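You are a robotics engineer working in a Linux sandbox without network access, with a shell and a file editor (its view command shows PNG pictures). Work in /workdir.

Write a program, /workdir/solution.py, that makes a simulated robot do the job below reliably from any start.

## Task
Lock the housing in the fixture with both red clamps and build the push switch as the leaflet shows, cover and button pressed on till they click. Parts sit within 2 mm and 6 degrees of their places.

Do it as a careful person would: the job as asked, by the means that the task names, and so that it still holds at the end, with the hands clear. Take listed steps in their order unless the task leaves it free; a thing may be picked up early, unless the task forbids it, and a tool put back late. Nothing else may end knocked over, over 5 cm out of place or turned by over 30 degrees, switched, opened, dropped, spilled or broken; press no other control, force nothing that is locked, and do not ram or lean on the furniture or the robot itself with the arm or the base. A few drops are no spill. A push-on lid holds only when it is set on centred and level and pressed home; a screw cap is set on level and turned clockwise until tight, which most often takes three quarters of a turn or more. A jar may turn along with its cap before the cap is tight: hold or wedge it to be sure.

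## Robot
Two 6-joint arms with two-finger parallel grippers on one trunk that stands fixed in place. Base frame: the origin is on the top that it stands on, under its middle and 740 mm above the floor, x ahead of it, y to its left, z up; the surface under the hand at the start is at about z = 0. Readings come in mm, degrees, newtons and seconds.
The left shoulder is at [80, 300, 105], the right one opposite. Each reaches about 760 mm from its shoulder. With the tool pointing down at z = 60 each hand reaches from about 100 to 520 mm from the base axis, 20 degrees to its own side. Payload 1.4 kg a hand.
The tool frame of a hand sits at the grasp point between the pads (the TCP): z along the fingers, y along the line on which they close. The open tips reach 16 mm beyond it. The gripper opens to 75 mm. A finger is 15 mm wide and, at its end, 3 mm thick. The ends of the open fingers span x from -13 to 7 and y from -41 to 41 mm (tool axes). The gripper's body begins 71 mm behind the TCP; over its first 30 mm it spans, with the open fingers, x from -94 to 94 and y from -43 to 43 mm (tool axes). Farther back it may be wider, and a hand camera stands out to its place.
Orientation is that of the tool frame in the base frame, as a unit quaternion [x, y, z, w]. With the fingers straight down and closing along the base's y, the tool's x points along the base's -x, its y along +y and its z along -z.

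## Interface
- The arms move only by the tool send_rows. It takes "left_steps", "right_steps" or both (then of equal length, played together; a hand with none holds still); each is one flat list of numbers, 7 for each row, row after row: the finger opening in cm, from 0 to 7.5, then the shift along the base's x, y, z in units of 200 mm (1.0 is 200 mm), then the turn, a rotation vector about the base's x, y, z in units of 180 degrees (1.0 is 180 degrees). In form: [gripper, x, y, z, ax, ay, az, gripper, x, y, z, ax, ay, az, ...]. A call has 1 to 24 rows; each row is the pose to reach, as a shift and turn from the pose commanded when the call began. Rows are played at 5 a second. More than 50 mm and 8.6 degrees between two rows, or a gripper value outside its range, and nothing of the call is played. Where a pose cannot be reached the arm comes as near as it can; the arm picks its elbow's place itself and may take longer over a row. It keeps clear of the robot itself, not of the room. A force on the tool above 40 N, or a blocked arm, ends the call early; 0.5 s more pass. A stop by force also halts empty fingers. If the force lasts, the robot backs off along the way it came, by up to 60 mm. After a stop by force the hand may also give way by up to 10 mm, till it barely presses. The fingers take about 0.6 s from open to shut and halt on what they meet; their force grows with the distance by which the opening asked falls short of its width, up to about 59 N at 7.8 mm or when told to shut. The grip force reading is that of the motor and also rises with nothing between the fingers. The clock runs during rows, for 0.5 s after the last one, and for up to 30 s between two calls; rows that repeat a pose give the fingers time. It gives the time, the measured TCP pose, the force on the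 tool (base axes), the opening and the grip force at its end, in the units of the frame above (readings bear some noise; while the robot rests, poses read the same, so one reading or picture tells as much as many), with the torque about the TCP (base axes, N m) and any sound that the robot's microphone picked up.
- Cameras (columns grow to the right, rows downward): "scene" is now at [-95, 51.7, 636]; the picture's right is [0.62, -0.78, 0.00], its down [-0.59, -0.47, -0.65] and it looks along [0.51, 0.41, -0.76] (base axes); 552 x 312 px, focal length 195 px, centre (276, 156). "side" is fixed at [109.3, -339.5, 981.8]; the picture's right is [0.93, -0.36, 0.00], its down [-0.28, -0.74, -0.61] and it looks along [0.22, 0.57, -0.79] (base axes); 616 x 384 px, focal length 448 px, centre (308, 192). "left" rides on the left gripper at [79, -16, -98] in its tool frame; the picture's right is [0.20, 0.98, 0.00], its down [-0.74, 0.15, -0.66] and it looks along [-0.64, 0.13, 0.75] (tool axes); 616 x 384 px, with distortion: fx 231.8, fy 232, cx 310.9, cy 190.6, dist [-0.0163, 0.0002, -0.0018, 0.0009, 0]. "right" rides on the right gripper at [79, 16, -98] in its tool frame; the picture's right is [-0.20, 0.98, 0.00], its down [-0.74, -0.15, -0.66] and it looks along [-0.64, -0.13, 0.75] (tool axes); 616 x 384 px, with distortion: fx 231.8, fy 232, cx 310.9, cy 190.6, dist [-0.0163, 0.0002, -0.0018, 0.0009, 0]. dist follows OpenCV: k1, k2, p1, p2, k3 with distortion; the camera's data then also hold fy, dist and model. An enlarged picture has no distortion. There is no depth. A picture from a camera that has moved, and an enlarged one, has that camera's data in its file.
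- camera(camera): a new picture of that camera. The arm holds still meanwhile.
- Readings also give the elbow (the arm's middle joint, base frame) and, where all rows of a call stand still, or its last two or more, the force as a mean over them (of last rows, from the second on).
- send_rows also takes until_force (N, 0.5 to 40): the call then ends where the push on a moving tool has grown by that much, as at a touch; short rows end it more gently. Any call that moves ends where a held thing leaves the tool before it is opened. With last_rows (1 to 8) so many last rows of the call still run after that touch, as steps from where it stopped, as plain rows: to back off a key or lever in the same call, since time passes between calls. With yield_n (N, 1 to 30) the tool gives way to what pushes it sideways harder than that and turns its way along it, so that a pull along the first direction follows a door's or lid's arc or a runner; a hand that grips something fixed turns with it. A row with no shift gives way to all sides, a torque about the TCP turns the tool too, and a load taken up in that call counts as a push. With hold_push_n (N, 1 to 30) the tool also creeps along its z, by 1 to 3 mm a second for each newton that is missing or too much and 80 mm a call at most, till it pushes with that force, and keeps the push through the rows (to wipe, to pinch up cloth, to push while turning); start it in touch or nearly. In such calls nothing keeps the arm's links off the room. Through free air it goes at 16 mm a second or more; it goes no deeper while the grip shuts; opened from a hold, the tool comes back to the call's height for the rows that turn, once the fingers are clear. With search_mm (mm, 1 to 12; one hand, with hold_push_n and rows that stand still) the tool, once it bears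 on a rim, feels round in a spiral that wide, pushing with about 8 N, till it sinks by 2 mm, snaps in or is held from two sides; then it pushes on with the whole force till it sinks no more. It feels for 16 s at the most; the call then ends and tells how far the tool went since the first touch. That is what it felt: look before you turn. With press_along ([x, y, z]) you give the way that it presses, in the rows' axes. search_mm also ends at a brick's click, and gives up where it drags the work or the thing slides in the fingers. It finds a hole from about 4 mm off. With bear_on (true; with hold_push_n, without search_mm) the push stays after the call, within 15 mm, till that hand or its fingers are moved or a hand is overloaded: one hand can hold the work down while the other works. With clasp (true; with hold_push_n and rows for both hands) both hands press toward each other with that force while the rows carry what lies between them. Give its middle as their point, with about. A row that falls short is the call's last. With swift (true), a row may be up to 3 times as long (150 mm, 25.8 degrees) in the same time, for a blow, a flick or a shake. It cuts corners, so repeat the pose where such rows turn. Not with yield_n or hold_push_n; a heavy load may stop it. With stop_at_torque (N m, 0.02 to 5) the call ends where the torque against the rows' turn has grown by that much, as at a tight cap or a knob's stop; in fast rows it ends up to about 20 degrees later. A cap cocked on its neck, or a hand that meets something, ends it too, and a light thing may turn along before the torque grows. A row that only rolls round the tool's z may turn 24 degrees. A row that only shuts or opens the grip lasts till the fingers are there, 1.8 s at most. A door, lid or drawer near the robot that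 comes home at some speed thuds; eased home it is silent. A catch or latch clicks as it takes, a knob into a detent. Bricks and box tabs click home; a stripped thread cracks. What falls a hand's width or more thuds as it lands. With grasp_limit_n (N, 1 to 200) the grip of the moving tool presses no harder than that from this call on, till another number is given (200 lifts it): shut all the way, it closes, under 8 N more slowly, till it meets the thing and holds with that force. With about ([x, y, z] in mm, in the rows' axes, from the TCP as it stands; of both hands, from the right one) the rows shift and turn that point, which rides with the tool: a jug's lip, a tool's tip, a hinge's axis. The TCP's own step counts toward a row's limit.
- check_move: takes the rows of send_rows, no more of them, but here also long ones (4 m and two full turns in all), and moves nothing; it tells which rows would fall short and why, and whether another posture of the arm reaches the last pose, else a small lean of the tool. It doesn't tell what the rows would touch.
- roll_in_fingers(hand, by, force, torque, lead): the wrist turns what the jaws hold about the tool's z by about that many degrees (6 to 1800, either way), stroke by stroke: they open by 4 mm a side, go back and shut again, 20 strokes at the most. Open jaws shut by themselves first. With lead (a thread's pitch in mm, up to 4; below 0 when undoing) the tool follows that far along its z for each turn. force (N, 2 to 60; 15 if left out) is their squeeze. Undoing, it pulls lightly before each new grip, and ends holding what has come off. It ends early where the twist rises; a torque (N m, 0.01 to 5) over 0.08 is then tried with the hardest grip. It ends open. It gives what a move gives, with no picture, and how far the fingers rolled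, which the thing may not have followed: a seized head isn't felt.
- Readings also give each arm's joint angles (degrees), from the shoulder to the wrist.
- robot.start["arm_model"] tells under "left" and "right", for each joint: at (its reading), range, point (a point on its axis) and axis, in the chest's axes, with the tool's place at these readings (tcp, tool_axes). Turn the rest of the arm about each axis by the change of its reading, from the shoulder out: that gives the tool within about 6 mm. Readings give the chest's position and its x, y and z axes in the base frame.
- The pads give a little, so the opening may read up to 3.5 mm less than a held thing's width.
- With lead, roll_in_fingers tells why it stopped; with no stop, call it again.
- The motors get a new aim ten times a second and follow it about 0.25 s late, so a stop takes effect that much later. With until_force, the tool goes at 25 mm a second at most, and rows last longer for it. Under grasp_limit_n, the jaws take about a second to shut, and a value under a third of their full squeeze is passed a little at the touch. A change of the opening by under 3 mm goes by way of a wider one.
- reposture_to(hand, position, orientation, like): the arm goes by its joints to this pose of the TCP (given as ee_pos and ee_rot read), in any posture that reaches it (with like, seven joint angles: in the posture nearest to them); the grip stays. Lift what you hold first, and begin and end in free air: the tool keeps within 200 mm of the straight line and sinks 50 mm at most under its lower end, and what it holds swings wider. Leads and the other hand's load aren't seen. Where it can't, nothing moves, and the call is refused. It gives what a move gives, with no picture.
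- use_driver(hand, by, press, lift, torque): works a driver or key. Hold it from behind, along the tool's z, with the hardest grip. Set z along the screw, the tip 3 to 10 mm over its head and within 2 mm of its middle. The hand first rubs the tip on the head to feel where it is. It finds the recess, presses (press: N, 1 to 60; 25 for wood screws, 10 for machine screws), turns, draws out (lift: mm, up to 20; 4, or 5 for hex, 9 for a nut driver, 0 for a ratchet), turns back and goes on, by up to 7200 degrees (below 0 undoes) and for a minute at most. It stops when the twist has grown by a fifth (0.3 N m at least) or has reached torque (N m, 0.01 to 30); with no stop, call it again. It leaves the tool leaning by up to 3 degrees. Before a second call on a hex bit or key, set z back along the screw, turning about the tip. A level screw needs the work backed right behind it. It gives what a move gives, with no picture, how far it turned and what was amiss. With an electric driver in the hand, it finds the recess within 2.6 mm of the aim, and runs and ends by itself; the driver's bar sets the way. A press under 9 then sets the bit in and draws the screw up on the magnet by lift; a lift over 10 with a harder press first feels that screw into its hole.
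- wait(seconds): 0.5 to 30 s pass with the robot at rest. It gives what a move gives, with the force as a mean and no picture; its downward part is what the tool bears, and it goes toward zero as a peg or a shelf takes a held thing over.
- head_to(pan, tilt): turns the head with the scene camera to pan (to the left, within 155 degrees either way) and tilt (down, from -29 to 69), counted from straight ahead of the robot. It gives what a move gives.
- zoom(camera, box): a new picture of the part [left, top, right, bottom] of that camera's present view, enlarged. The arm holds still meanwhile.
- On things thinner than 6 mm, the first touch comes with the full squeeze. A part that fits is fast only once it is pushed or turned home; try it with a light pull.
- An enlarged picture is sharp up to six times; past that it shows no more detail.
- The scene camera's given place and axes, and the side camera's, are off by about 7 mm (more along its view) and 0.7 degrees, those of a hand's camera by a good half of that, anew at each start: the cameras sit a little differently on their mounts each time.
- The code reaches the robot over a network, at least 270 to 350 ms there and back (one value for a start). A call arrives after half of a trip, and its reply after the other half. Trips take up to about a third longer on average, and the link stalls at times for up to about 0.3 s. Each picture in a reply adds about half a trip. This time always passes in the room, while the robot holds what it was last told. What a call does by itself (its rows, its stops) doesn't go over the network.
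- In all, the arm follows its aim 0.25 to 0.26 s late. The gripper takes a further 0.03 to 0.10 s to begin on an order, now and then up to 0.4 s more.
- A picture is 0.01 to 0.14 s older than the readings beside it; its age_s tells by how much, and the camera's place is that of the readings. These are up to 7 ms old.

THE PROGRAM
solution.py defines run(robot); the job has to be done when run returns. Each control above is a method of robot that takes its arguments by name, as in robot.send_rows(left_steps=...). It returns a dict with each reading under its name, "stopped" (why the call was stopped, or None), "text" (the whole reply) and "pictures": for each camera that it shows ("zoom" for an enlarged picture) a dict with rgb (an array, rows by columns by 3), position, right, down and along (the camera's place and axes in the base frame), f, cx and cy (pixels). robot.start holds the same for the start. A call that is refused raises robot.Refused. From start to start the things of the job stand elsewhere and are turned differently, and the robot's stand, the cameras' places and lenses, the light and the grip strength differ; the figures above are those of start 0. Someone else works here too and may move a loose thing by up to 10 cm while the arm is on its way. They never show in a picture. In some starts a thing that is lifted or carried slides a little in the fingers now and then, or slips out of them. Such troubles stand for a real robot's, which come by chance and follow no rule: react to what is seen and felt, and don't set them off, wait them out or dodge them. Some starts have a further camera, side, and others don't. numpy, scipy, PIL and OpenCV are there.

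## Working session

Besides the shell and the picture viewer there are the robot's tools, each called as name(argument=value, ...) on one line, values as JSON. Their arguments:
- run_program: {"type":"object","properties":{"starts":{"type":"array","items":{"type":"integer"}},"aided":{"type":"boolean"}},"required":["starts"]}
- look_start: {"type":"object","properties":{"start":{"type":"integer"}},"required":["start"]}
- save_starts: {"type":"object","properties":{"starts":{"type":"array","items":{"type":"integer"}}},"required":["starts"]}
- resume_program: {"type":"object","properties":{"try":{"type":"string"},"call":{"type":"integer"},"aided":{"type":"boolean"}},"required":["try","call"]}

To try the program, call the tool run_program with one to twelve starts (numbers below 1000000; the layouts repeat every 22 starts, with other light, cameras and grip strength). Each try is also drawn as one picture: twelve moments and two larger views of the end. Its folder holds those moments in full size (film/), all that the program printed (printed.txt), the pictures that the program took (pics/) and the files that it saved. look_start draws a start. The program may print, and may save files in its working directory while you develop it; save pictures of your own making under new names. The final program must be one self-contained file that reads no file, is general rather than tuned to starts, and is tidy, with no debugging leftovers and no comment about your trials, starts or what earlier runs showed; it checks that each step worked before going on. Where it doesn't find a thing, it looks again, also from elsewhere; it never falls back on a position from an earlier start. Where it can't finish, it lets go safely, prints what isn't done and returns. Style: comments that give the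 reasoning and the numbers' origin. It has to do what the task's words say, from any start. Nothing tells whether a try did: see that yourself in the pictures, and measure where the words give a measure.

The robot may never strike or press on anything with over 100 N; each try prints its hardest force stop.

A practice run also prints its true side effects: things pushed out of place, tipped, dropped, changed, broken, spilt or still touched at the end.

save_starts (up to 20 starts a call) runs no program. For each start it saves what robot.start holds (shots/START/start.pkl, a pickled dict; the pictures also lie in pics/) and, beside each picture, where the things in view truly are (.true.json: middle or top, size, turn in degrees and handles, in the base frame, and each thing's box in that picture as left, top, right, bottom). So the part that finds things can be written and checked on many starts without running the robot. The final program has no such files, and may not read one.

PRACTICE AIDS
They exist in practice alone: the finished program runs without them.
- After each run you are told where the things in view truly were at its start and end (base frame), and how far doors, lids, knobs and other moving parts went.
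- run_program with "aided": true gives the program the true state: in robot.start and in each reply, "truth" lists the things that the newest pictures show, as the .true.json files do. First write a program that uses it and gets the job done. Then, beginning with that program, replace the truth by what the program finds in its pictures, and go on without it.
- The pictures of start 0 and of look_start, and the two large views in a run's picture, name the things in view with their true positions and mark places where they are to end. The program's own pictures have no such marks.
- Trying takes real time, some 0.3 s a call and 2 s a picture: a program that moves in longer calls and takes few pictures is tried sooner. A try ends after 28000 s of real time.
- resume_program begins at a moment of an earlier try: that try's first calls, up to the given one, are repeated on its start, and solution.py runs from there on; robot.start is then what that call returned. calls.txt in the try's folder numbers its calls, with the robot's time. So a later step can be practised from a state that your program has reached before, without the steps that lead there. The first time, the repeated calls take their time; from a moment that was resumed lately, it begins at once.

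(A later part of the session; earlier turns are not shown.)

```bash
cd /workdir; cat parts/45_search.py parts/50_belief.py parts/60_arm.py
```

```text
# ======================================================================================
# Searching pictures
# ======================================================================================

BENCH_TINT = np.array([-0.16, 0.16])        # log red/green and log blue/green of the blue bench top


class Search:
    """Finds things on a level surface in one view: their colour suggests places, a coarse
    comparison of edges and colours gives the turn, and the fit has the last word."""

    def __init__(self, view, others):
        self.view, self.others, self.fields, self.maps = view, others, {}, {}
        log = np.log(view.smooth + 8)
        tint = np.dstack([log[..., 0] - log[..., 1], log[..., 2] - log[..., 1], log[..., 1]])
        # The bench is the reference for colour, which takes out the light and the camera's cast.
        sparse = tint[::4, ::4].reshape(-1, 3)
        bench = sparse[np.linalg.norm(sparse[:, :2] - BENCH_TINT, axis=1) < 0.11]
        self.tint = tint - (np.median(bench, 0) if len(bench) > 200 else [*BENCH_TINT, 4.9]).astype(np.float32)
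        self.bench = self.likeness((0, 0, -0.2), (0.04, 0.04, 0.6))

    def likeness(self, tint, spreads):
        d = (self.tint - np.float32(tint)) / np.float32(spreads)
        return np.exp(-np.square(np.einsum("ijk,ijk->ij", d, d) / 9))      # flat-topped, ends at 3 spreads

    def colour(self, kind):
        if kind not in self.maps:
            self.maps[kind] = self.likeness(kind.tint, kind.spreads) * (1 - self.bench)
        return self.maps[kind]

    def ridges(self, pixels):
        """Edges as vectors at twice their normal's angle, spread over about so many pixels."""
        level = max(0, int(round(2 * np.log2(pixels))))
        if level not in self.fields:
            blur = 0.6 * 2 ** (level / 2)
            log = np.log(cv2.GaussianBlur(self.view.smooth, (0, 0), blur) + 30)
            gx, gy = (cv2.Sobel(log, cv2.CV_32F, *order, scale=blur / 8) for order in ((1, 0), (0, 1)))
            xx, yy, xy = (np.einsum("ijk,ijk->ij", a, b) for a, b in ((gx, gx), (gy, gy), (gx, gy)))
            self.fields[level] = np.dstack([xx - yy, 2 * xy]) / (xx + yy + 0.04 ** 2)[..., None]
        return self.fields[level]

    def in_sight(self, points):
        seen = self.view.inside(self.view.project(points))
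        seen[seen] = ~hidden(points[seen], self.view.eye, self.others)
        return seen

    def patches(self, kind, height, middle, reach, allowed):
        """Middles of the patches of the kind's colour that have bench round them, the best first.
        They are sought at this height, within reach of a middle, where the test allows."""
        step = 1.5 * kind.grain
        xs = np.arange(-reach, reach + step, step)
        points = np.stack(np.broadcast_arrays(middle[0] + xs[:, None], middle[1] + xs, height), -1)
        uv = self.view.project(points)
        value = sample_image(self.colour(kind), uv)
        strong = value > 0.2
        strong[strong] = allowed(points[strong]) & self.in_sight(points[strong])
        size = max(1, np.ptp(kind.coloured[:, 0]) / 5 / step)
        value = ndimage.gaussian_filter(value * strong, size)
        bench = ndimage.uniform_filter(sample_image(self.bench, uv) * self.view.inside(uv), int(3.5 * kind.radius / step))
        peaks = np.argwhere((value == ndimage.maximum_filter(value, int(4 * size + 3))) & (value > 0.1) & (bench > 0.1))
        return [points[i, j] for i, j in sorted(peaks, key=lambda ij: -(value * np.minimum(bench, 0.6))[tuple(ij)])]

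    def slide(self, kind, T, reach):
        """Try the thing at T and on a level grid round it.  Gives the best score (up to 1) and pose."""
        view, shape = self.view, kind.sketch
        seen = seen_samples(view, shape, T, self.others)
        if seen.sum() < 6:
            return 0.0, T
        _, normal, _, span = view.edges_of(shape, T, seen)
        steps = kind.grain * np.arange(-np.ceil(reach / kind.grain), np.ceil(reach / kind.grain) + 1)
        moves = np.stack(np.broadcast_arrays(steps[:, None], steps, 0), -1).reshape(-1, 1, 3)

        def under(image, points):
            return sample_image(image, view.pixels(apply(inv(view.T), points) + moves @ view.T[:3, :3]))

        pixels = kind.grain * view.f / norm(view.eye - T[:3, 3])
        doubled = np.c_[normal[:, 0] ** 2 - normal[:, 1] ** 2, 2 * normal[:, 0] * normal[:, 1]]
        edges = (under(self.ridges(pixels), apply(T, shape.samples[seen, :3])) * doubled).sum(2) @ span / span.sum()
        score = 0.5 * edges
        # Its own colour should show inside it, and the bench round its outline; what is hidden counts half.
        inside = apply(T, kind.coloured)
        outline = cv2.convexHull(view.project(apply(T, kind.corners)).astype(np.float32))[:, 0]
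        outline = np.concatenate([outline + t * (np.roll(outline, 1, 0) - outline) for t in (0.25, 0.75)])
        around = view.on_plane(outline + 2.5 * pixels * unit(outline - outline.mean(0)), 0)
        for weight, image, points in ((0.3, self.colour(kind), inside), (0.2, self.bench, around)):
            score += weight * np.where(self.in_sight(points), under(image, points), 0.5).mean(1)
        best = np.argmax(score)
        return score[best], shift(*moves[best, 0]) @ T

    def locate(self, kind, place, reach, rests, covariance, turns=None):
        """Best fit of a thing whose colour is near this place, in any of these rests, and at any turn
        unless their range is given."""
        step = min(20, np.degrees(1.5 * kind.grain / kind.radius))
        trials = []
        for k, rest in enumerate(rests):
            first, last = turns or (0, kind.period if tilt_of(rest) < 1 else 360)
            for yaw in np.linspace(first, last, max(1, int((last - first) / step)), endpoint=False):
                T = upright(0, 0, yaw) @ rest
                T = shift(*(place - apply(T, kind.coloured).mean(0))[:2]) @ T
                trials.append((*self.slide(kind, T, reach), k, yaw))
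        trials.sort(key=lambda trial: -trial[0])
        fits, tried = [], []
        for score, T, k, yaw in trials:
            if len(fits) < 4 and score > 0.8 * trials[0][0] > 0.36 and all(k != j or abs(wrap(yaw - y)) > 35 for j, y in tried):
                tried.append((k, yaw))
                fit = fit_shape([self.view], kind.shape, T, covariance(T), self.others, capture=kind.grain)
                fit.score = self.slide(kind, fit.T, 0)[0]
                fit.guess, fit.quality = T, fit.support + fit.score
                fits.append(fit)
        fits.sort(key=lambda fit: -fit.quality)
        if fits:
            fits[0].margin = fits[0].quality - max([f.quality for f in fits[1:] if norm(to_twist(inv(f.T) @ fits[0].T)[3:]) > 20] + [0])
        return fits[0] if fits else None
# ======================================================================================
# What the robot believes.  One Kalman filter holds the arms' errors, the cameras' mounts and the
# poses of all things, so each picture both places what it shows and calibrates the arm that took it.
# ======================================================================================

# Rough masses of the links as (link, middle of mass, kg); only the pattern of their moments counts.
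MASSES = ((1, (0, 0, 130), 1.2), (2, (130, 0, 50), 0.9), (3, (20, 0, -50), 0.4), (4, (0, 0, -20), 0.4), (5, (-10, 0, -70), 0.7))
DRIFT = spread(1.8, 1.8, 1.8, 0.5, 0.5, 0.5)        # what offsets and sag leave unexplained at the tool


def error_terms(side, joints):
    """True less read joint angles are this matrix times the arm's errors: an offset for each joint,
    and a sag in proportion to the moment of gravity (N m) for the second to fifth."""
    frames = link_frames(side, joints)
    terms = np.tile(np.eye(6, 10), np.shape(joints)[:-1] + (1, 1))
    for j in range(1, 5):
        axis = frames[j][..., :3, JOINT_AXES[j]]
        for link, middle, mass in MASSES[j - 1:]:
            lever = (frames[link] @ (*middle, 1))[..., :3] - frames[j][..., :3, 3]
            terms[..., j, 5 + j] += 0.00981 * mass * (lever[..., 0] * axis[..., 1] - lever[..., 1] * axis[..., 0])
    return terms


def level_spread(T, along, up, lean, turn):
    """Covariance, in its own frame, of a thing at T whose errors are told in level axes."""
    A = adjoint(inv(pose(T[:3, :3])))
    return A @ spread(along, along, up, lean, lean, turn) @ A.T


class Belief:
    """A tree of frames.  Each has a pose in its parent and an uncertain twist in its own axes."""

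    def __init__(self):
        self.P = np.zeros((0, 0))
        self.rows, self.value, self.parent = {}, {}, {}
        self.read = {}          # each arm's joint angles as read, and the head's pose as given

    def put(self, name, value, covariance, parent=None):
        if name not in self.rows:
            self.rows[name] = slice(len(self.P), len(self.P) + len(covariance))
            self.P = np.pad(self.P, (0, len(covariance)))
        rows = self.rows[name]
        self.P[rows] = self.P[:, rows] = 0
        self.P[rows, rows] = covariance
        self.value[name], self.parent[name] = value, parent

    def add_arm(self, side, joints, camera):
        self.read[side] = joints
        self.put(side, np.zeros(10), spread(1.2, 1.8, 1.8, 2.5, 2, 2, 0.15, 0.3, 0.5, 0.5))
        self.put(side + " tool", np.eye(4), DRIFT, side)
        self.put(side + " camera", camera, spread(3, 3, 4, 0.4, 0.4, 0.4), side + " tool")

    def loosen(self, name, covariance):
        self.P[self.rows[name], self.rows[name]] += covariance

    def arm_moved(self, side, joints):
        """The drift of one posture tells little of another 60 degrees away, and each move adds to it."""
        travel = norm(joints - self.read[side])
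        keep = np.exp(-travel / 60 - 0.01 * min(travel, 1))
        self.read[side], name = joints, side + " tool"
        self.value[name] = from_twist(keep * to_twist(self.value[name]))
        self.P[self.rows[name]] *= keep
        self.P[:, self.rows[name]] *= keep
        self.loosen(name, (1 - keep ** 2) * DRIFT)

    def bias(self, side, joints):
        return error_terms(side, joints) @ self.value[side]

    def frame(self, name):
        """Pose in the base frame, and how its twist depends on the filter's state."""
        J = np.zeros((6, len(self.P)))
        if name in (None, "head"):
            return self.read.get(name, np.eye(4)), J
        if name in SIDES:
            terms = error_terms(name, self.read[name])
            *links, T = link_frames(name, self.read[name] + terms @ self.value[name])
            turns = np.array([adjoint(inv(T) @ link)[:, 3 + axis] for link, axis in zip(links, JOINT_AXES)])
            J[:, self.rows[name]] = turns.T @ terms
            return T, J
        T, J = self.frame(self.parent[name])
        J = adjoint(inv(self.value[name])) @ J
        J[:, self.rows[name]] = np.eye(6)
        return T @ self.value[name], J

    def pose(self, name):
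        return self.frame(name)[0]

    def relative(self, origin, name):
        (A, JA), (B, JB) = self.frame(origin), self.frame(name)
        T = inv(A) @ B
        return T, JB - adjoint(inv(T)) @ JA

    def doubt(self, origin, name):
        """Covariance of a frame's twist as seen from another."""
        J = self.relative(origin, name)[1]
        return J @ self.P @ J.T

    def attach(self, name, parent):
        """From now on the frame rides with another parent."""
        self.value[name], J = self.relative(parent, name)
        self.parent[name] = parent
        A = np.eye(len(self.P))
        A[self.rows[name]] = J
        self.P = A @ self.P @ A.T

    def observe(self, origin, name, T, information, pull, floor):
        """Take in that a frame lies at T (base frame) if the origin is where it is believed to be.
        The floor is the covariance of the error that no amount of information removes."""
        J = self.relative(origin, name)[1]
        pull = pull + information @ to_twist(inv(self.pose(name)) @ T)
        gain = self.P @ J.T @ np.linalg.inv(np.eye(6) + information @ (J @ self.P @ J.T + floor))
        change = gain @ pull
        self.P -= gain @ information @ J @ self.P
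        self.P = (self.P + self.P.T) / 2
        for key, rows in self.rows.items():
            self.value[key] = self.value[key] + change[rows] if key in SIDES else self.value[key] @ from_twist(change[rows])
# ======================================================================================
# Moving one arm.  Paths are planned in the joint angles that the arm is believed to truly have.
# ======================================================================================

BACKLASH = np.array([0.19, 0.07, 0, 0, 0.1, 0.07])      # degrees that a link trails its motor
FRICTION = np.array([[-0.3, -1.1, -0.6, -0.75, -0.67, -0.45],     # degrees that a motor trails its command,
                     [0.27, 0.65, 0.75, 0.55, 0.67, 0.53]])        # when its angle falls and when it rises
STIFFNESS = 0.5                                         # N for each mm that the command lies below a touch


class Setback(Exception):
    """A step did not work out.  Things may have changed, so look again before going on."""


class Arm:
    def __init__(self, robot, side, belief):
        self.robot, self.side, self.belief = robot, side, belief
        self.tool, self.camera = side + " tool", side + " camera"
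        self.command = self.motors(robot.start)
        self.mount = inv(tool_frame(side, self.command)) @ View(robot.start["pictures"][side]).given
        belief.add_arm(side, self.command, self.mount)
        self.grip = self.opening = FULL_OPENING
        self.lag = FRICTION + [-BACKLASH, BACKLASH]
        self.in_step = False        # whether the robot's commanded pose is known exactly
        self.held, self.width = None, 0.0       # the part between the fingers
        self.parked = np.r_[self.command[0], FOLDED[1:]]
        self.sounds = []

    @property
    def joints(self):
        read = self.belief.read[self.side]
        return read + self.belief.bias(self.side, read)

    @property
    def T(self):
        return self.belief.pose(self.tool)

    def solve(self, T):
        return joints_at(self.side, T @ inv(self.belief.value[self.tool]))

    @property
    def offsets(self):
        return self.belief.value[self.side][:6]

    def is_parked(self):
        return norm(self.belief.read[self.side] - self.parked) < 6

    def room(self, joints):
        return joint_room(joints - self.offsets)

    def guard(self, joints, opening):
        """Distance of the hand from where the robot refuses to take it; that goes by the joint readings."""
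        frames, balls = link_frames(self.side, joints - self.offsets), hand_balls(opening, self.mount)
        hand, upper_arm = carried(frames[-1], balls), (frames[1][:, None, :3, 3], frames[2][:, None, :3, 3], UPPER_ARM_GUARD)
        return np.min([(off_segment(hand, a, b) - balls[:, 3]).min(1) - radius for a, b, radius in (*GUARDS, upper_arm)], 0)

    def motors(self, reply):
        """The joint readings are rounded, so they give the hand's turn and the TCP reading its place."""
        q, sign = reply[self.side + "_joint angles"], SIDES[self.side]
        rough = tool_frame(self.side, [-sign * q[0], q[1], q[3] - 90, q[4] - 90, sign * (q[5] - 90), sign * q[6]])
        return joints_at(self.side, pose(rough[:3, :3], reply[self.side + "_ee_pos"]))

    def passed(self, motor_path):
        """The links follow their motors through the backlash."""
        links = self.belief.read[self.side]
        for motors in motor_path:
            links = np.clip(links, motors - BACKLASH, motors + BACKLASH)
        self.belief.arm_moved(self.side, links)

    def send(self, commands, **options):
        """Play joint commands as rows.  Gives the motors' angles at the end."""
        for first in range(0, len(commands), 24):
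            origin, rows = tool_frame(self.side, self.command), []
            for self.command in commands[first:first + 24]:
                T = tool_frame(self.side, self.command)
                turn = Rotation.from_matrix(T[:3, :3] @ origin[:3, :3].T).as_rotvec() / np.pi
                rows += [self.grip / 10, *(T - origin)[:3, 3] / 200, *turn]
            reply = self.robot.send_rows(**{self.side + "_steps": [float(v) for v in rows]}, **options)
            self.opening = reply[self.side + "_opening"]
            self.sounds += [line for line in reply["text"].splitlines() if line.startswith("heard")]
            if reply["stopped"] or "out of reach" in reply["text"]:
                self.command, self.in_step = self.motors(reply), False
                self.passed([self.command])
                raise Setback(f"the {self.side} arm stopped: {reply['stopped'] or 'out of reach'}")
        return self.motors(reply)

    def get_in_step(self):
        """Rows count from the commanded pose, which is not told.  This sets it outright; free air only."""
        if not self.in_step:
            T = tool_frame(self.side, self.command)
            reply = self.robot.reposture_to(hand=self.side, position=T[:3, 3].tolist(),
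                                            orientation=Rotation.from_matrix(T[:3, :3]).as_quat().tolist())
            self.passed([self.motors(reply)])
            self.in_step = True

    def lead_to(self, commands, command):
        """Append steps up to a command, none over 8 degrees or 35 mm (25 mm with a load)."""
        stride = 25 if self.held else 35
        tools = tool_frame(self.side, np.linspace(commands[-1], command, 9))
        length = 8 * np.linalg.norm(np.diff(tools[:, :3, 3], axis=0), axis=1).max()
        turn = 8 * Rotation.from_matrix(tools[1:, :3, :3] @ tools[:-1, :3, :3].transpose(0, 2, 1)).magnitude().max()
        count = int(np.ceil(max(length / stride, np.degrees(turn) / 8, 0.1)))
        commands += list(np.linspace(commands[-1], command, count + 1)[1:])

    def follow(self, path, touching=False):
        """Go along joint angles.  Each joint's command leads it by the lag that its friction causes in
        that direction; the lags are learnt from free moves."""
        start = at = self.belief.read[self.side]
        goals, run, commands = start + np.array(path) - self.joints, np.zeros(6), [self.command]
        goals += self.belief.bias(self.side, start) - self.belief.bias(self.side, goals)
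        for goal in goals:
            step = np.where(np.abs(goal - at) > 0.04, goal - at, 0)
            at, run = at + step, np.where(step * run < 0, step, run + step)
            led = at + self.lag[(step > 0).astype(int), range(6)]
            held = np.clip(commands[-1], *(at + 0.6 * self.lag))        # well short of slipping
            self.lead_to(commands, np.where(step != 0, led, held))
        motors = self.send(commands[1:] + commands[-1:] * 2)
        self.passed(goals - goals[-1] + motors if norm(goals[-1] - start) > 3 and not touching else [motors])
        lag = np.clip(self.command - self.belief.read[self.side], *(2 * FRICTION + [-BACKLASH, BACKLASH]))
        for j in np.flatnonzero((np.abs(run) > 1) & (np.abs(run) < 20) & (not touching)):
            self.lag[int(run[j] > 0), j] += 0.25 * (lag[j] - self.lag[int(run[j] > 0), j])

    def nudge(self, change):
        """Turn some joints by a little.  A joint that sticks is asked for more each time, starting from
        less than its usual lag, because it cannot be stopped once it slips."""
        at, way = self.belief.read[self.side], np.sign(change)
        lead = way * np.maximum(way * (self.command - at), 0.8 * way * self.lag[(way > 0).astype(int), range(6)])
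        commands = [self.command]
        self.lead_to(commands, np.where(way != 0, at + change + lead, self.command))
        self.passed([self.send(commands[1:] + commands[-1:] * 2)])

    def line(self, *poses, step=5.0):
        """Joint angles along straight lines from the present pose through the given ones."""
        path = []
        for A, B in zip((self.T, *poses), poses):
            twist = to_twist(inv(A) @ B)
            count = int(np.ceil(max(norm(twist[:3]) / step, norm(twist[3:]) / 4, 0.1)))
            path += [A @ from_twist(twist * t) for t in np.linspace(0, 1, count + 1)[1:]]
        path = self.solve(np.array(path))
        if self.room(path).min() < -0.8:
            raise Setback(f"a move is beyond the {self.side} arm's joints")
        return path

    def move(self, *poses, step=8.0, touching=False):
        self.follow(self.line(*poses, step=step), touching=touching)

    def settle(self, T, within=0.5, height=1.5, point=(0, 0, TIP)):
        """Come to rest with a point of the tool where T puts it, within so many mm across and in
        height.  Friction leaves each joint that moves about 0.2 degrees off, so the last corrections
        use only the shoulder, for height, and the wrist, whose levers are short.
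        Gives whether it had to move."""
        fine = [1, 3, 4, 5]
        for attempt in range(12):
            *links, tool = link_frames(self.side, self.joints)
            axes = np.array([link[:3, axis] for link, axis in zip(links, JOINT_AXES)])
            levers = np.radians(np.cross(axes, apply(tool, point) - [link[:3, 3] for link in links]))
            turn = Rotation.from_matrix(T[:3, :3] @ self.T[:3, :3].T).as_rotvec(degrees=True)
            change = np.zeros(6)
            change[fine] = np.linalg.solve(np.c_[levers, axes @ T[:3, 2]][fine].T,
                                           np.r_[apply(T, point) - apply(self.T, point), turn @ T[:3, 2]])
            if norm(turn - change @ axes) > 1.0 + 0.1 * attempt or np.abs(change).max() > 2:
                self.follow(self.line(T, step=15))
                continue
            reach = np.maximum(np.linalg.norm(levers, axis=1), 1.0)
            change[np.abs(change) * reach < np.array([1, height, 1, within, within, within]) * (1 + 0.08 * attempt)] = 0
            if not change.any():
                break
            self.nudge(change)
        return attempt > 0

    def relax(self):
        """Stop pushing."""
        self.follow([self.joints], touching=True)

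    def set_fingers(self, opening, **options):
        self.grip = float(np.clip(opening, 0, FULL_OPENING))
        self.passed([self.send([self.command] * 3, **options)])

    def picture(self, points=None):
        """A view of the hand camera, enlarged on the points if they are given."""
        (width, height), lens = self.robot.start["pictures"][self.side]["rgb"].shape[1::-1], self.robot.start["pictures"][self.side]
        zoom = 1
        if points is not None:
            seen = apply(inv(self.belief.pose(self.camera)), points)
            uv = np.clip(lens["f"] * seen[:, :2] / np.maximum(seen[:, 2:], 1) + (lens["cx"], lens["cy"]), 0, (width, height))
            zoom = min(6, *((width, height) / (np.ptp(uv, axis=0) + 1)))
        if zoom < 1.1:
            view = View(self.robot.camera(camera=self.side)["pictures"][self.side])
        else:
            half = np.array([width, height]) / zoom / 2
            middle = np.clip((uv.min(0) + uv.max(0)) / 2, half, (width, height) - half)
            view = View(self.robot.zoom(camera=self.side, box=[*(middle - half).tolist(), *(middle + half).tolist()])["pictures"]["zoom"])
        self.passed([joints_at(self.side, view.given @ inv(self.mount))])
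        view.camera, view.T = self.camera, self.belief.pose(self.camera)
        return view
```

```bash
cd /workdir; cat parts/70_cell.py parts/75_finding.py
```

```text
# ======================================================================================
# The work cell: what stands where, and how to move and look among it
# ======================================================================================

PARTS = {"housing": "housing", "contact unit": "contact unit", "orange terminal": "orange terminal",
         "green terminal": "green terminal", "first cord grip": "cord grip", "second cord grip": "cord grip",
         "lamp": "lamp", "cover": "cover", "button": "button"}
CLAMPS = {"left clamp": -1, "right clamp": 1}
FIT_FLOOR = spread(0.15, 0.15, 0.15, 0.15, 0.15, 0.15)      # the shapes are not more exact than this
TRAVEL_ROOM, TALLEST_PART = 12.0, 40.0


def kind_of(name):
    return KINDS["clamp" if name in CLAMPS else PARTS.get(name, name)]


def gaps(points, radii, solids):
    """For each set of balls, its least distance (at most 30 mm) from the bodies."""
    room, low, high = np.full(len(points), 30.0), points.min(1) - 80, points.max(1) + 80
    for solid in solids:
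        near = ((solid.corners.max(0) > low) & (solid.corners.min(0) < high)).all(1)
        if near.any():
            room[near] = np.minimum(room[near], (solid.distance(points[near]) - radii).min(1))
    return room


class Cell:
    def __init__(self, robot):
        self.robot, self.belief = robot, Belief()
        self.arms = {side: Arm(robot, side, self.belief) for side in SIDES}
        self.known = set()
        self.random = np.random.default_rng(1)

    def pose(self, name):
        return self.belief.pose(name)

    # ---- What stands in the way ---------------------------------------------------------

    def solids(self, but=()):
        """All bodies that are known, except the named things and arms, as they hide things."""
        solids = list(STAND)
        for name in sorted(self.known - set(but)):
            T = self.pose(name)
            solids += [solid.moved(T) for solid in kind_of(name).shape.solids]
        for side, arm in self.arms.items():
            if side not in but:
                solids += arm_solids(side, arm.joints, arm.opening, arm.mount)
        return solids

    def obstacles(self, arm, but=None):
        """What an arm has to keep clear of.  The other arm will be parked by then; it gets 25 mm more
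        room, since the errors of both add up."""
        other = self.arms[OTHER[arm.side]]
        return self.solids((*SIDES, arm.held, but)) + [solid.grown(25) for solid in arm_solids(other.side, other.parked, FULL_OPENING, other.mount)]

    def wall(self):
        """The bench ends in a panel behind the leaflet.  Gives its normal and its distance."""
        if not {"fixture", "leaflet"} <= self.known:
            return np.array([1.0, 0, 0]), 1e4
        normal = self.pose("fixture")[:3, 1]
        return normal, (apply(self.pose("leaflet"), KINDS["leaflet"].corners) @ normal).max()

    def clearance(self, arm, joints, opening, solids, load=None, floor=0.0):
        """Least distance (mm, at most 30) of the arm from anything, for each set of joint angles.
        The load is given as points in the tool frame."""
        balls = hand_balls(opening, arm.mount)
        if load is not None:
            balls = np.r_[balls, np.c_[load, np.zeros(len(load))]]
        frames = link_frames(arm.side, joints)
        points = np.concatenate([carried(frames[-1], balls), carried(frames[2], FOREARM_BALLS)], 1)
        radii, (normal, distance) = np.r_[balls[:, 3], FOREARM_BALLS[:, 3]], self.wall()
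        room = (np.minimum(points[..., 2] - floor, distance - points @ normal) - radii).min(1)
        return np.min([room, gaps(points, radii, solids), arm.guard(joints, opening)], 0)

    def load_points(self, name, T):
        """Points that stand for a thing at the pose T in the tool."""
        return apply(T, np.r_[kind_of(name).corners[::2], kind_of(name).sketch.samples[::4, :3]])

    def route(self, arm, goal):
        """The shortest free way to these joint angles through a few sampled postures, or None."""
        arm.get_in_step()
        solids = self.obstacles(arm)
        load = self.load_points(arm.held, self.belief.value[arm.held]) if arm.held else None
        ends = np.array([arm.joints, goal])

        def room(joints):
            return self.clearance(arm, joints, max(arm.opening, arm.grip), solids, load, TALLEST_PART)

        # The ends may lie close to things; more room is asked the farther the arm is from them.
        at_ends, weights = room(ends), np.array([7, 7, 6, 4, 4, 2.0])      # mm that the hand moves per degree

        def free(joints):
            away = np.linalg.norm((joints[:, None] - ends) * weights, axis=2)
            return room(joints) >= np.minimum(TRAVEL_ROOM, (at_ends - 0.5 + 0.1 * away).min(1))

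        def between(a, b):
            return np.linspace(a, b, 2 + int(norm((b - a) * weights) / 12))

        tools = tool_frame(arm.side, ends)
        raised = np.concatenate([joints_at(arm.side, shift(z=z) @ tools) for z in (40, 90, 150)])
        nodes = np.r_[ends, raised, [(end[0], *FOLDED[1:5], end[5]) for end in ends]]
        nodes = nodes[(np.arange(len(nodes)) < 2) | (arm.room(nodes) > 0)]
        checked = {}
        for extra in (0, 40, 160):
            mix = self.random.dirichlet(np.full(len(nodes), 2 / len(nodes)), extra) @ nodes + self.random.normal(0, 18, (extra, 6))
            mix = mix[arm.room(mix) > 0]
            nodes = np.r_[nodes, mix[free(mix)]] if len(mix) else nodes
            cost = np.linalg.norm((nodes[:, None] - nodes) * weights, axis=2) + 30
            for edge in (edge for edge, passable in checked.items() if not passable):
                cost[edge] = cost[edge[::-1]] = 0
            for _ in range(150):
                before = csgraph.dijkstra(cost, indices=1, return_predecessors=True)[1]
                route = [0]
                while route[-1] not in (1, -9999):
                    route.append(before[route[-1]])
                if route[-1] != 1:
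                    break
                for edge in zip(route, route[1:]):
                    if edge not in checked:
                        checked[edge] = free(between(*nodes[list(edge)])).all()
                    if not checked[edge]:
                        cost[edge] = cost[edge[::-1]] = 0
                        break
                else:
                    return nodes[route[1:]]
        return None

    def travel(self, arm, goal):
        route = self.route(arm, goal)
        if route is None:
            raise Setback(f"no free way for the {arm.side} arm")
        arm.follow(route)

    def park(self, arm):
        if not arm.is_parked():
            self.travel(arm, arm.parked + arm.offsets)

    # ---- Looking ------------------------------------------------------------------------

    def occluders(self, view, but=()):
        """What can hide things in this view.  Of its own arm a hand camera sees only the fingers."""
        for arm in self.arms.values():
            if view.camera == arm.camera:
                hand = finger_solids(arm.opening) + [block((-98, 8), (-70, 70), (-90, -52))]
                return self.solids((*but, arm.side)) + [solid.moved(arm.T) for solid in hand]
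        return self.solids(but)

    def calibrate_camera(self, arm):
        """Find how the hand camera truly sits, from where it sees the fingertips."""
        arm.set_fingers(30)
        view = arm.picture(apply(arm.T, lattice((-30, 12), (-35, 35), (-15, 22))))
        doubt = self.belief.doubt(arm.camera, arm.tool)
        starts = [arm.T @ shift(x, y) for x in (-5, 0, 5) for y in (-5, 0, 5)]
        fit = max((fit_shape([view], finger_shape(arm.opening), arm.T, doubt, start=T, capture=2.5) for T in starts),
                  key=lambda fit: fit.support)
        if fit.support > 0.6:
            self.belief.observe(arm.camera, arm.tool, fit.T, fit.information, fit.pull, FIT_FLOOR)
        return fit.support > 0.6

    def fit(self, view, name, expected=None):
        """Fit a thing near where it is expected, starting from several sides if that is in doubt."""
        kind, view.T = kind_of(name), self.pose(view.camera)
        expected = self.pose(name) if expected is None else expected
        doubt, others = self.belief.doubt(view.camera, name) + FIT_FLOOR, self.occluders(view, [name])
        scale = np.r_[1, 1, 1, [np.radians(kind.radius)] * 3]
        variances, axes = np.linalg.eigh(doubt * scale * scale[:, None])
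        sigmas = np.sqrt(variances[::-1][:3])
        starts = [expected] + [expected @ from_twist(k * sigma * axis / scale)
                               for sigma, axis in zip(sigmas, axes.T[::-1]) if sigma > 0.7 for k in (-1.5, 1.5)]
        if sigmas[0] > 2.5:
            search, turn = Search(view, others), min(20, np.sqrt(doubt[5, 5])) * (kind.period > 0)
            trials = [search.slide(kind, expected @ upright(0, 0, k * turn), min(3.5 * sigmas[0], 60)) for k in (-2, -1, 0, 1, 2)]
            starts = [expected] + [T for _, T in sorted(trials, key=lambda trial: -trial[0])[:3]]
        capture = np.clip(sigmas[0], 1.0, kind.grain)
        fits = [fit_shape([view], kind.shape, expected, doubt, others, start, capture) for start in starts]
        return max(fits, key=lambda fit: fit.merit)

    def measure(self, view, name):
        """Fit a thing and, if it is there, take that in."""
        fit = self.fit(view, name)
        there = fit.merit > 0.35 and fit.length > 60
        if there:
            self.belief.observe(view.camera, name, fit.T, fit.information, fit.pull, FIT_FLOOR * (100 if name == "leaflet" else 1))
        return there

    def picture(self, arm, *names):
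        """A view that takes in the named things, with room for the doubt about them."""
        points = []
        for name in names:
            margin = 4 + 3 * np.sqrt(np.linalg.eigvalsh(self.belief.doubt(arm.camera, name)[:3, :3])[-1])
            corners = apply(self.pose(name), kind_of(name).corners)
            points += [corners + margin * offset for offset in np.r_[np.eye(3), -np.eye(3)]]
        return arm.picture(np.concatenate(points))

    def look(self, arm, *names):
        """Take a picture and measure the things.  Gives whether each was where it was expected."""
        view = self.picture(arm, *names)
        return [self.measure(view, name) for name in names]

    def viewpoints(self, arm, target, distance, but=()):
        """Postures from which the hand camera sees a point, the best first.  It is then 22 degrees off
        the tool's axis, which is in the picture and clear of the fingers."""
        offset = target[:2] - shoulder(arm.side)[:2]
        heading, ray = np.degrees(np.arctan2(offset[1], offset[0])), rot_y(-22)[:, 2]
        poses, costs = [], []
        for roll, pitch, farther in product(range(-90, 91, 30), range(-80, 41, 15), (1, 1.25, 1.6, 2.1)):
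            R = rot_z(heading) @ rot_y(pitch) @ rot_z(roll) @ DOWN
            poses.append(pose(R, target - R @ (arm.mount[:3, 3] + ray * distance * farther)))
            costs.append(3 * farther + np.square((np.degrees(np.arccos(-(R @ ray)[2])) - 22) / 20))
        poses = np.array(poses)
        joints = arm.solve(poses)
        costs = np.array(costs) + np.linalg.norm(joints - arm.joints, axis=1) / 100
        solids, blockers = self.obstacles(arm), self.solids((*SIDES, arm.held, *but))
        load = self.load_points(arm.held, self.belief.value[arm.held]) if arm.held else None
        usable = np.flatnonzero(arm.room(joints) > 2)
        usable = usable[self.clearance(arm, joints[usable], arm.opening, solids, load, 20) > TRAVEL_ROOM + 5]
        patch = target + lattice((-12, 12), (-12, 12), [0])
        for k in usable:
            costs[k] += 8 * hidden(patch, apply(poses[k], arm.mount[:3, 3]), blockers).mean()
        return joints[usable[np.argsort(costs[usable])]]

# ======================================================================================
# Finding things.  The head camera gives hints; a hand camera checks each from close by, and looks
# behind whatever hides the bench from the head.
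# ======================================================================================

GRID = np.stack(np.broadcast_arrays(np.arange(0, 880, 20)[:, None], np.arange(-1100, 1100, 20), 0.0), -1)    # on the bench
Hint = namedtuple("Hint", "quality place")


class Finder(Cell):
    def __init__(self, robot):
        super().__init__(robot)
        self.order = list(SIDES)        # the arm nearer to the fixture comes first
        self.calibrated = set()
        self.hints = {kind: [] for kind in PARTS.values()}
        self.rejected = {kind: [] for kind in PARTS.values()}
        self.bench = np.zeros(GRID.shape[:2], bool)     # where bare bench was seen
        self.unseen = np.ones(GRID.shape[:2])           # how likely a missing part is to lie there

    def in_range(self, points):
        """Loose things lie in front of the panel and not much beyond an arm's length."""
        normal, distance = self.wall()
        from_shoulder = np.hypot(points[..., 0] - 60, np.abs(points[..., 1]) - 300)
        return (points[..., 0] > 0) & (from_shoulder < 820) & (points @ normal < distance)

    def freedom(self, view, name):
        """How a thing on the bench may differ from a guess T, as seen by this camera."""
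        def covariance(T):
            self.belief.put(name, T, level_spread(T, 100, 0.3, 0.1 if tilt_of(T) < 1 else 1.5, 30))
            return self.belief.doubt(view.camera, name)
        return covariance

    def adopt(self, view, name, fit, floor=FIT_FLOOR):
        self.freedom(view, name)(fit.guess)
        self.belief.observe(view.camera, name, fit.T, fit.information, fit.pull, floor)
        view.T = self.pose(view.camera)
        self.known.add(name)

    # ---- From the head ------------------------------------------------------------------

    def overview(self, pan):
        """The head camera's view, put together from nine enlarged pictures.  Each has its own
        exposure, so it is matched to the plain picture."""
        self.robot.head_to(pan=pan, tilt=62)
        plain = self.robot.camera(camera="scene")["pictures"]["scene"]["rgb"]
        height, width = np.array(plain.shape[:2]) // 3
        tiles = []
        for top, left in product(height * np.arange(3), width * np.arange(3)):
            tile = self.robot.zoom(camera="scene", box=[int(v) for v in (left, top, left + width, top + height)])["pictures"]["zoom"]
            small = cv2.resize(tile["rgb"], (width, height), interpolation=cv2.INTER_AREA)
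            gain = np.median((plain[top:top + height, left:left + width] + 1.0) / (small + 1.0), (0, 1))
            tiles.append({**tile, "rgb": np.clip(tile["rgb"] * gain, 0, 255).astype(np.uint8)})
        view = View({**tiles[0], "rgb": np.vstack([np.hstack([tile["rgb"] for tile in tiles[k:k + 3]]) for k in (0, 3, 6)])})
        view.camera, self.belief.read["head"] = "scene camera", view.given
        return view

    def calibrate_head(self, view):
        """Find how the head camera truly sits, from where it sees the arms' base plates."""
        self.belief.put(view.camera, np.eye(4), spread(6, 6, 9, 0.5, 0.5, 0.5), "head")
        doubt, others = self.belief.doubt(view.camera, None), STAND[:-2] + self.solids()[len(STAND):]
        fit = max((fit_shape([view], plates_shape(), np.eye(4), doubt, others, shift(x, y), 5) for x in (-10, 0, 10) for y in (-10, 0, 10)),
                  key=lambda fit: fit.merit)
        say("plates", round(fit.support, 2), fmt(fit.T))
        if fit.support > 0.5:
            self.belief.observe(view.camera, None, fit.T, fit.information, fit.pull, spread(1, 1, 1, 0.2, 0.2, 0.1))
        view.T = self.pose(view.camera)

    def find_furniture(self, search, name):
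        """The fixture is found by its teal sensor, the leaflet by its white sheet, which faces the robot
        from behind the fixture.  Both have many like edges side by side, so the fit is started afresh
        from all round the first result."""
        def allowed(points):
            if name == "fixture":
                return self.in_range(points) & (np.hypot(*points[:, :2].T) < 800)
            across, behind, _ = apply(inv(self.pose("fixture")), points).T
            return (np.abs(across) < 550) & (np.abs(behind - 300) < 200)

        view, kind, fits = search.view, KINDS[name], []
        for place in search.patches(kind, kind.coloured[:, 2].mean(), (350, 0), 750, allowed)[:3]:
            facing = np.degrees(np.arctan2(place[1], place[0])) - 90
            reach, turns = (130, (facing - 70, facing + 70)) if name == "leaflet" else (8, None)
            fits.append(search.locate(kind, place, reach, [np.eye(4)], self.freedom(view, name), turns))
        fit = max(filter(None, fits), key=lambda fit: fit.quality, default=None)
        if fit and fit.quality > 1.0:
            guess, step = fit.guess, 0.6 * kind.grain
            for _ in range(2):
                starts = [fit.T @ upright(x, y, np.degrees(turn / kind.radius)) for x, y, turn in product((-step, 0, step), repeat=3)]
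                fit = max((fit_shape([view], kind.sketch, guess, self.freedom(view, name)(guess), search.others, T, step / 2) for T in starts),
                          key=lambda fit: fit.merit)
            say("plates", name, fit.support)
            fit.guess = guess
            self.adopt(view, name, fit, FIT_FLOOR * (100 if name == "leaflet" else 25))
            search.others = self.occluders(view)

    def note_hints(self, search, middle, reach, within):
        """Note where the missing parts may lie, and what was seen of the bench within so many mm."""
        view = search.view
        for name in {PARTS[name]: name for name in PARTS if name not in self.known}.values():
            kind, hints = kind_of(name), self.hints[PARTS[name]]
            for place in search.patches(kind, kind.coloured[:, 2].mean(), middle, reach, self.in_range)[:5]:
                fit = search.locate(kind, place, 0.45 * kind.radius, [np.eye(4)], self.freedom(view, name))
                if fit and fit.quality > 0.85:
                    hints.append(Hint(fit.quality, apply(fit.T, kind.coloured.mean(0))))
            hints.sort(key=lambda hint: -hint.quality)
            hints[:] = [hint for k, hint in enumerate(hints) if all(norm(hint.place - other.place) > 15 for other in hints[:k])][:4]
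            say('hints', name, [(round(q, 2), np.round(p[:2])) for q, p in hints])
        cells = GRID.reshape(-1, 3) + (0, 0, 8)
        seen = (search.in_sight(cells) & (np.linalg.norm(cells - view.eye, axis=1) < within)).reshape(self.unseen.shape)
        self.bench |= seen & (sample_image(search.bench, view.project(GRID)) > 0.5) & self.in_range(GRID)
        self.unseen[ndimage.binary_erosion(seen)] *= 0.15

    def survey(self):
        """Fold the arms where they are and find the fixture, the leaflet and hints of the parts.  Then
        swing the arms outward, as far as the back panel allows, and look at what they hid."""
        for arm in self.arms.values():
            self.park(arm)
        for pan in (0, 35, -35, 70, -70):
            view = self.overview(pan)
            self.calibrate_head(view)
            search = Search(view, self.occluders(view))
            for name in ("fixture", "leaflet"):
                if name not in self.known and (name == "fixture" or "fixture" in self.known):
                    self.find_furniture(search, name)
            if "leaflet" in self.known:
                break
        else:
            raise Setback("the fixture or the leaflet is not to be seen")
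        middle = self.pose("fixture")[:3, 3]
        self.order.sort(key=lambda side: norm(middle - shoulder(side)))
        self.unseen = 1 / (1 + (np.linalg.norm(GRID - middle, axis=2) / 550) ** 6)
        self.note_hints(search, middle, 560, 1300)
        for arm in self.arms.values():
            postures = FOLDED + np.outer(np.arange(0, 56, 5) * SIDES[arm.side], np.eye(6)[0])
            normal, distance = self.wall()
            # 60 mm are left for what hangs on the panel, such as the row of sockets.
            clear = (carried(tool_frame(arm.side, postures), hand_balls(FULL_OPENING, arm.mount)) @ normal).max(1) < distance - 60
            arm.parked = postures[max(clear.cumprod().sum() - 1, 0)]
            self.park(arm)
        if min(len([hint for hint in self.hints[kind] if hint.quality > 1.25]) - list(PARTS.values()).count(kind) for kind in self.hints) < 0:
            view = self.overview(pan)
            view.T = self.pose(view.camera)
            self.note_hints(Search(view, self.occluders(view)), middle, 560, 1300)
        for name, end in CLAMPS.items():
            self.belief.put(name, clamp_pose(end, 0), spread(0.3, 0.3, 0.3, 0.1, 0.1, 3), "fixture")
            self.known.add(name)

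    # ---- From a hand --------------------------------------------------------------------

    def call_on(self, arm):
        """Give an arm the floor.  The first time, it learns its errors from views of the fixture."""
        self.park(self.arms[OTHER[arm.side]])
        if arm.side in self.calibrated:
            return
        arm.get_in_step()
        self.calibrate_camera(arm)
        used = []
        for x, distance in ((0, 280), (-70, 190), (70, 190), (0, 190)):
            postures = self.viewpoints(arm, apply(self.pose("fixture"), (x, 0, NEST_TOP)), distance, self.known - {"leaflet"})[:12]
            if self.travel_to_any(arm, sorted(postures, key=lambda q: -min([norm(q - other) for other in used] + [50]))):
                used.append(arm.joints)
                self.look(arm, "fixture", *CLAMPS, *["leaflet"] * (distance > 200))
        self.calibrated.add(arm.side)

    def travel_to_any(self, arm, postures):
        for posture in postures[:3]:
            route = self.route(arm, posture)
            if route is not None:
                arm.follow(route)
                return True
        return False

    def sees_well(self, arm, place, distance):
        camera = self.pose(arm.camera)
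        ray = apply(inv(camera), place)
        sight = unit(camera[:3, 3] - place)[2]
        hand = [solid.moved(arm.T) for solid in finger_solids(arm.opening)]
        return (norm(ray) < 1.5 * distance and (np.abs(ray[:2]) < (0.9 * ray[2], 0.55 * ray[2])).all() and 0.7 < sight < 0.98
                and not hidden(place + lattice((-25, 25), (-25, 25), [30]), camera[:3, 3], self.solids([arm.side]) + hand).any())

    def go_and_see(self, place, distance, afresh=False):
        """Bring a hand camera to see a place.  Gives its arm, or None."""
        for side in self.order:
            arm = self.arms[side]
            if not afresh and side in self.calibrated and self.sees_well(arm, place, distance):
                return arm
            if len(self.viewpoints(arm, place, distance)):
                self.call_on(arm)
                postures = self.viewpoints(arm, place, distance)
                if self.travel_to_any(arm, [q for q in postures if not afresh or norm(q - arm.joints) > 25]):
                    return arm
        return None

    def inspect(self, arm, name, place):
        """Look closely at a place.  Gives whether the part lies there, upright or else in another rest."""
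        kind = kind_of(name)
        reach = 35 + kind.radius
        view = arm.picture(place + lattice((-reach, reach), (-reach, reach), (-10, 15)))
        search, fits = Search(view, self.occluders(view)), []
        upright_rest, *other_rests = kind.rests()
        for rests, handicap in (([upright_rest], 0), (other_rests, 0.15)):
            height = np.mean([apply(rest, kind.coloured)[:, 2] for rest in rests])
            for patch in search.patches(kind, height, place, reach, self.in_range)[:2]:
                fit = search.locate(kind, patch, 0.45 * kind.radius, rests, self.freedom(view, name))
                say("inspect", name, np.round(patch), len(rests), fit and (round(fit.support, 2), round(fit.score, 2), round(fit.margin, 2), fmt(fit.T)))
                if fit and fit.support > 0.45:
                    fits.append((fit.quality - handicap, fit))
            quality, fit = max(fits, key=lambda entry: entry[0], default=(0, None))
            if quality > 1.3:
                break
        if quality > 1.15:
            self.adopt(view, name, fit)
        return quality > 1.15

    def explore(self):
        """Look at the stretch of bench where a missing part is likeliest to lie."""
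        cells = GRID.reshape(-1, 3) + (0, 0, 1)
        covered = np.min([solid.distance(cells) for solid in self.solids(SIDES)], 0).reshape(self.unseen.shape) < 0
        near_bench = ndimage.binary_dilation(self.bench, iterations=8)
        weight = ndimage.gaussian_filter(self.unseen * (near_bench & self.in_range(GRID) & ~covered), 2.5) * ~covered
        target = GRID[np.unravel_index(weight.argmax(), weight.shape)]
        say("explore", target, weight.max())
        arm = self.go_and_see(target, 260, afresh=True)
        if arm:
            view = arm.picture()
            self.note_hints(Search(view, self.occluders(view)), target, 260, 520)
        self.unseen[np.linalg.norm(GRID - target, axis=2) < 50] *= 0.4

    def find(self, name):
        """Follow the hints of a part, and explore when there are none."""
        kind = PARTS[name]
        for _ in range(30):
            if not self.hints[kind]:
                self.explore()
                continue
            place = self.hints[kind].pop(0).place
            taken = any(solid.distance(place) < 2 for solid in self.solids(SIDES))
            if taken or sum(norm(place - other) < 25 for other in self.rejected[kind]) > 1:
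                continue
            arm = self.go_and_see(place, 190, afresh=any(norm(place - other) < 25 for other in self.rejected[kind]))
            if arm and self.inspect(arm, name, place):
                return
            self.rejected[kind].append(place)
        raise Setback(f"the {name} is not to be found")

    def lose(self, name):
        """The part is not where it was believed to be; most likely it is within a hand's width or two."""
        place, kind = self.pose(name)[:3, 3] * (1, 1, 0), PARTS[name]
        self.known.discard(name)
        self.hints[kind], self.rejected[kind] = [], []
        self.unseen = 0.02 + np.exp(-0.5 * np.square(np.linalg.norm(GRID - place, axis=2) / 100))
```

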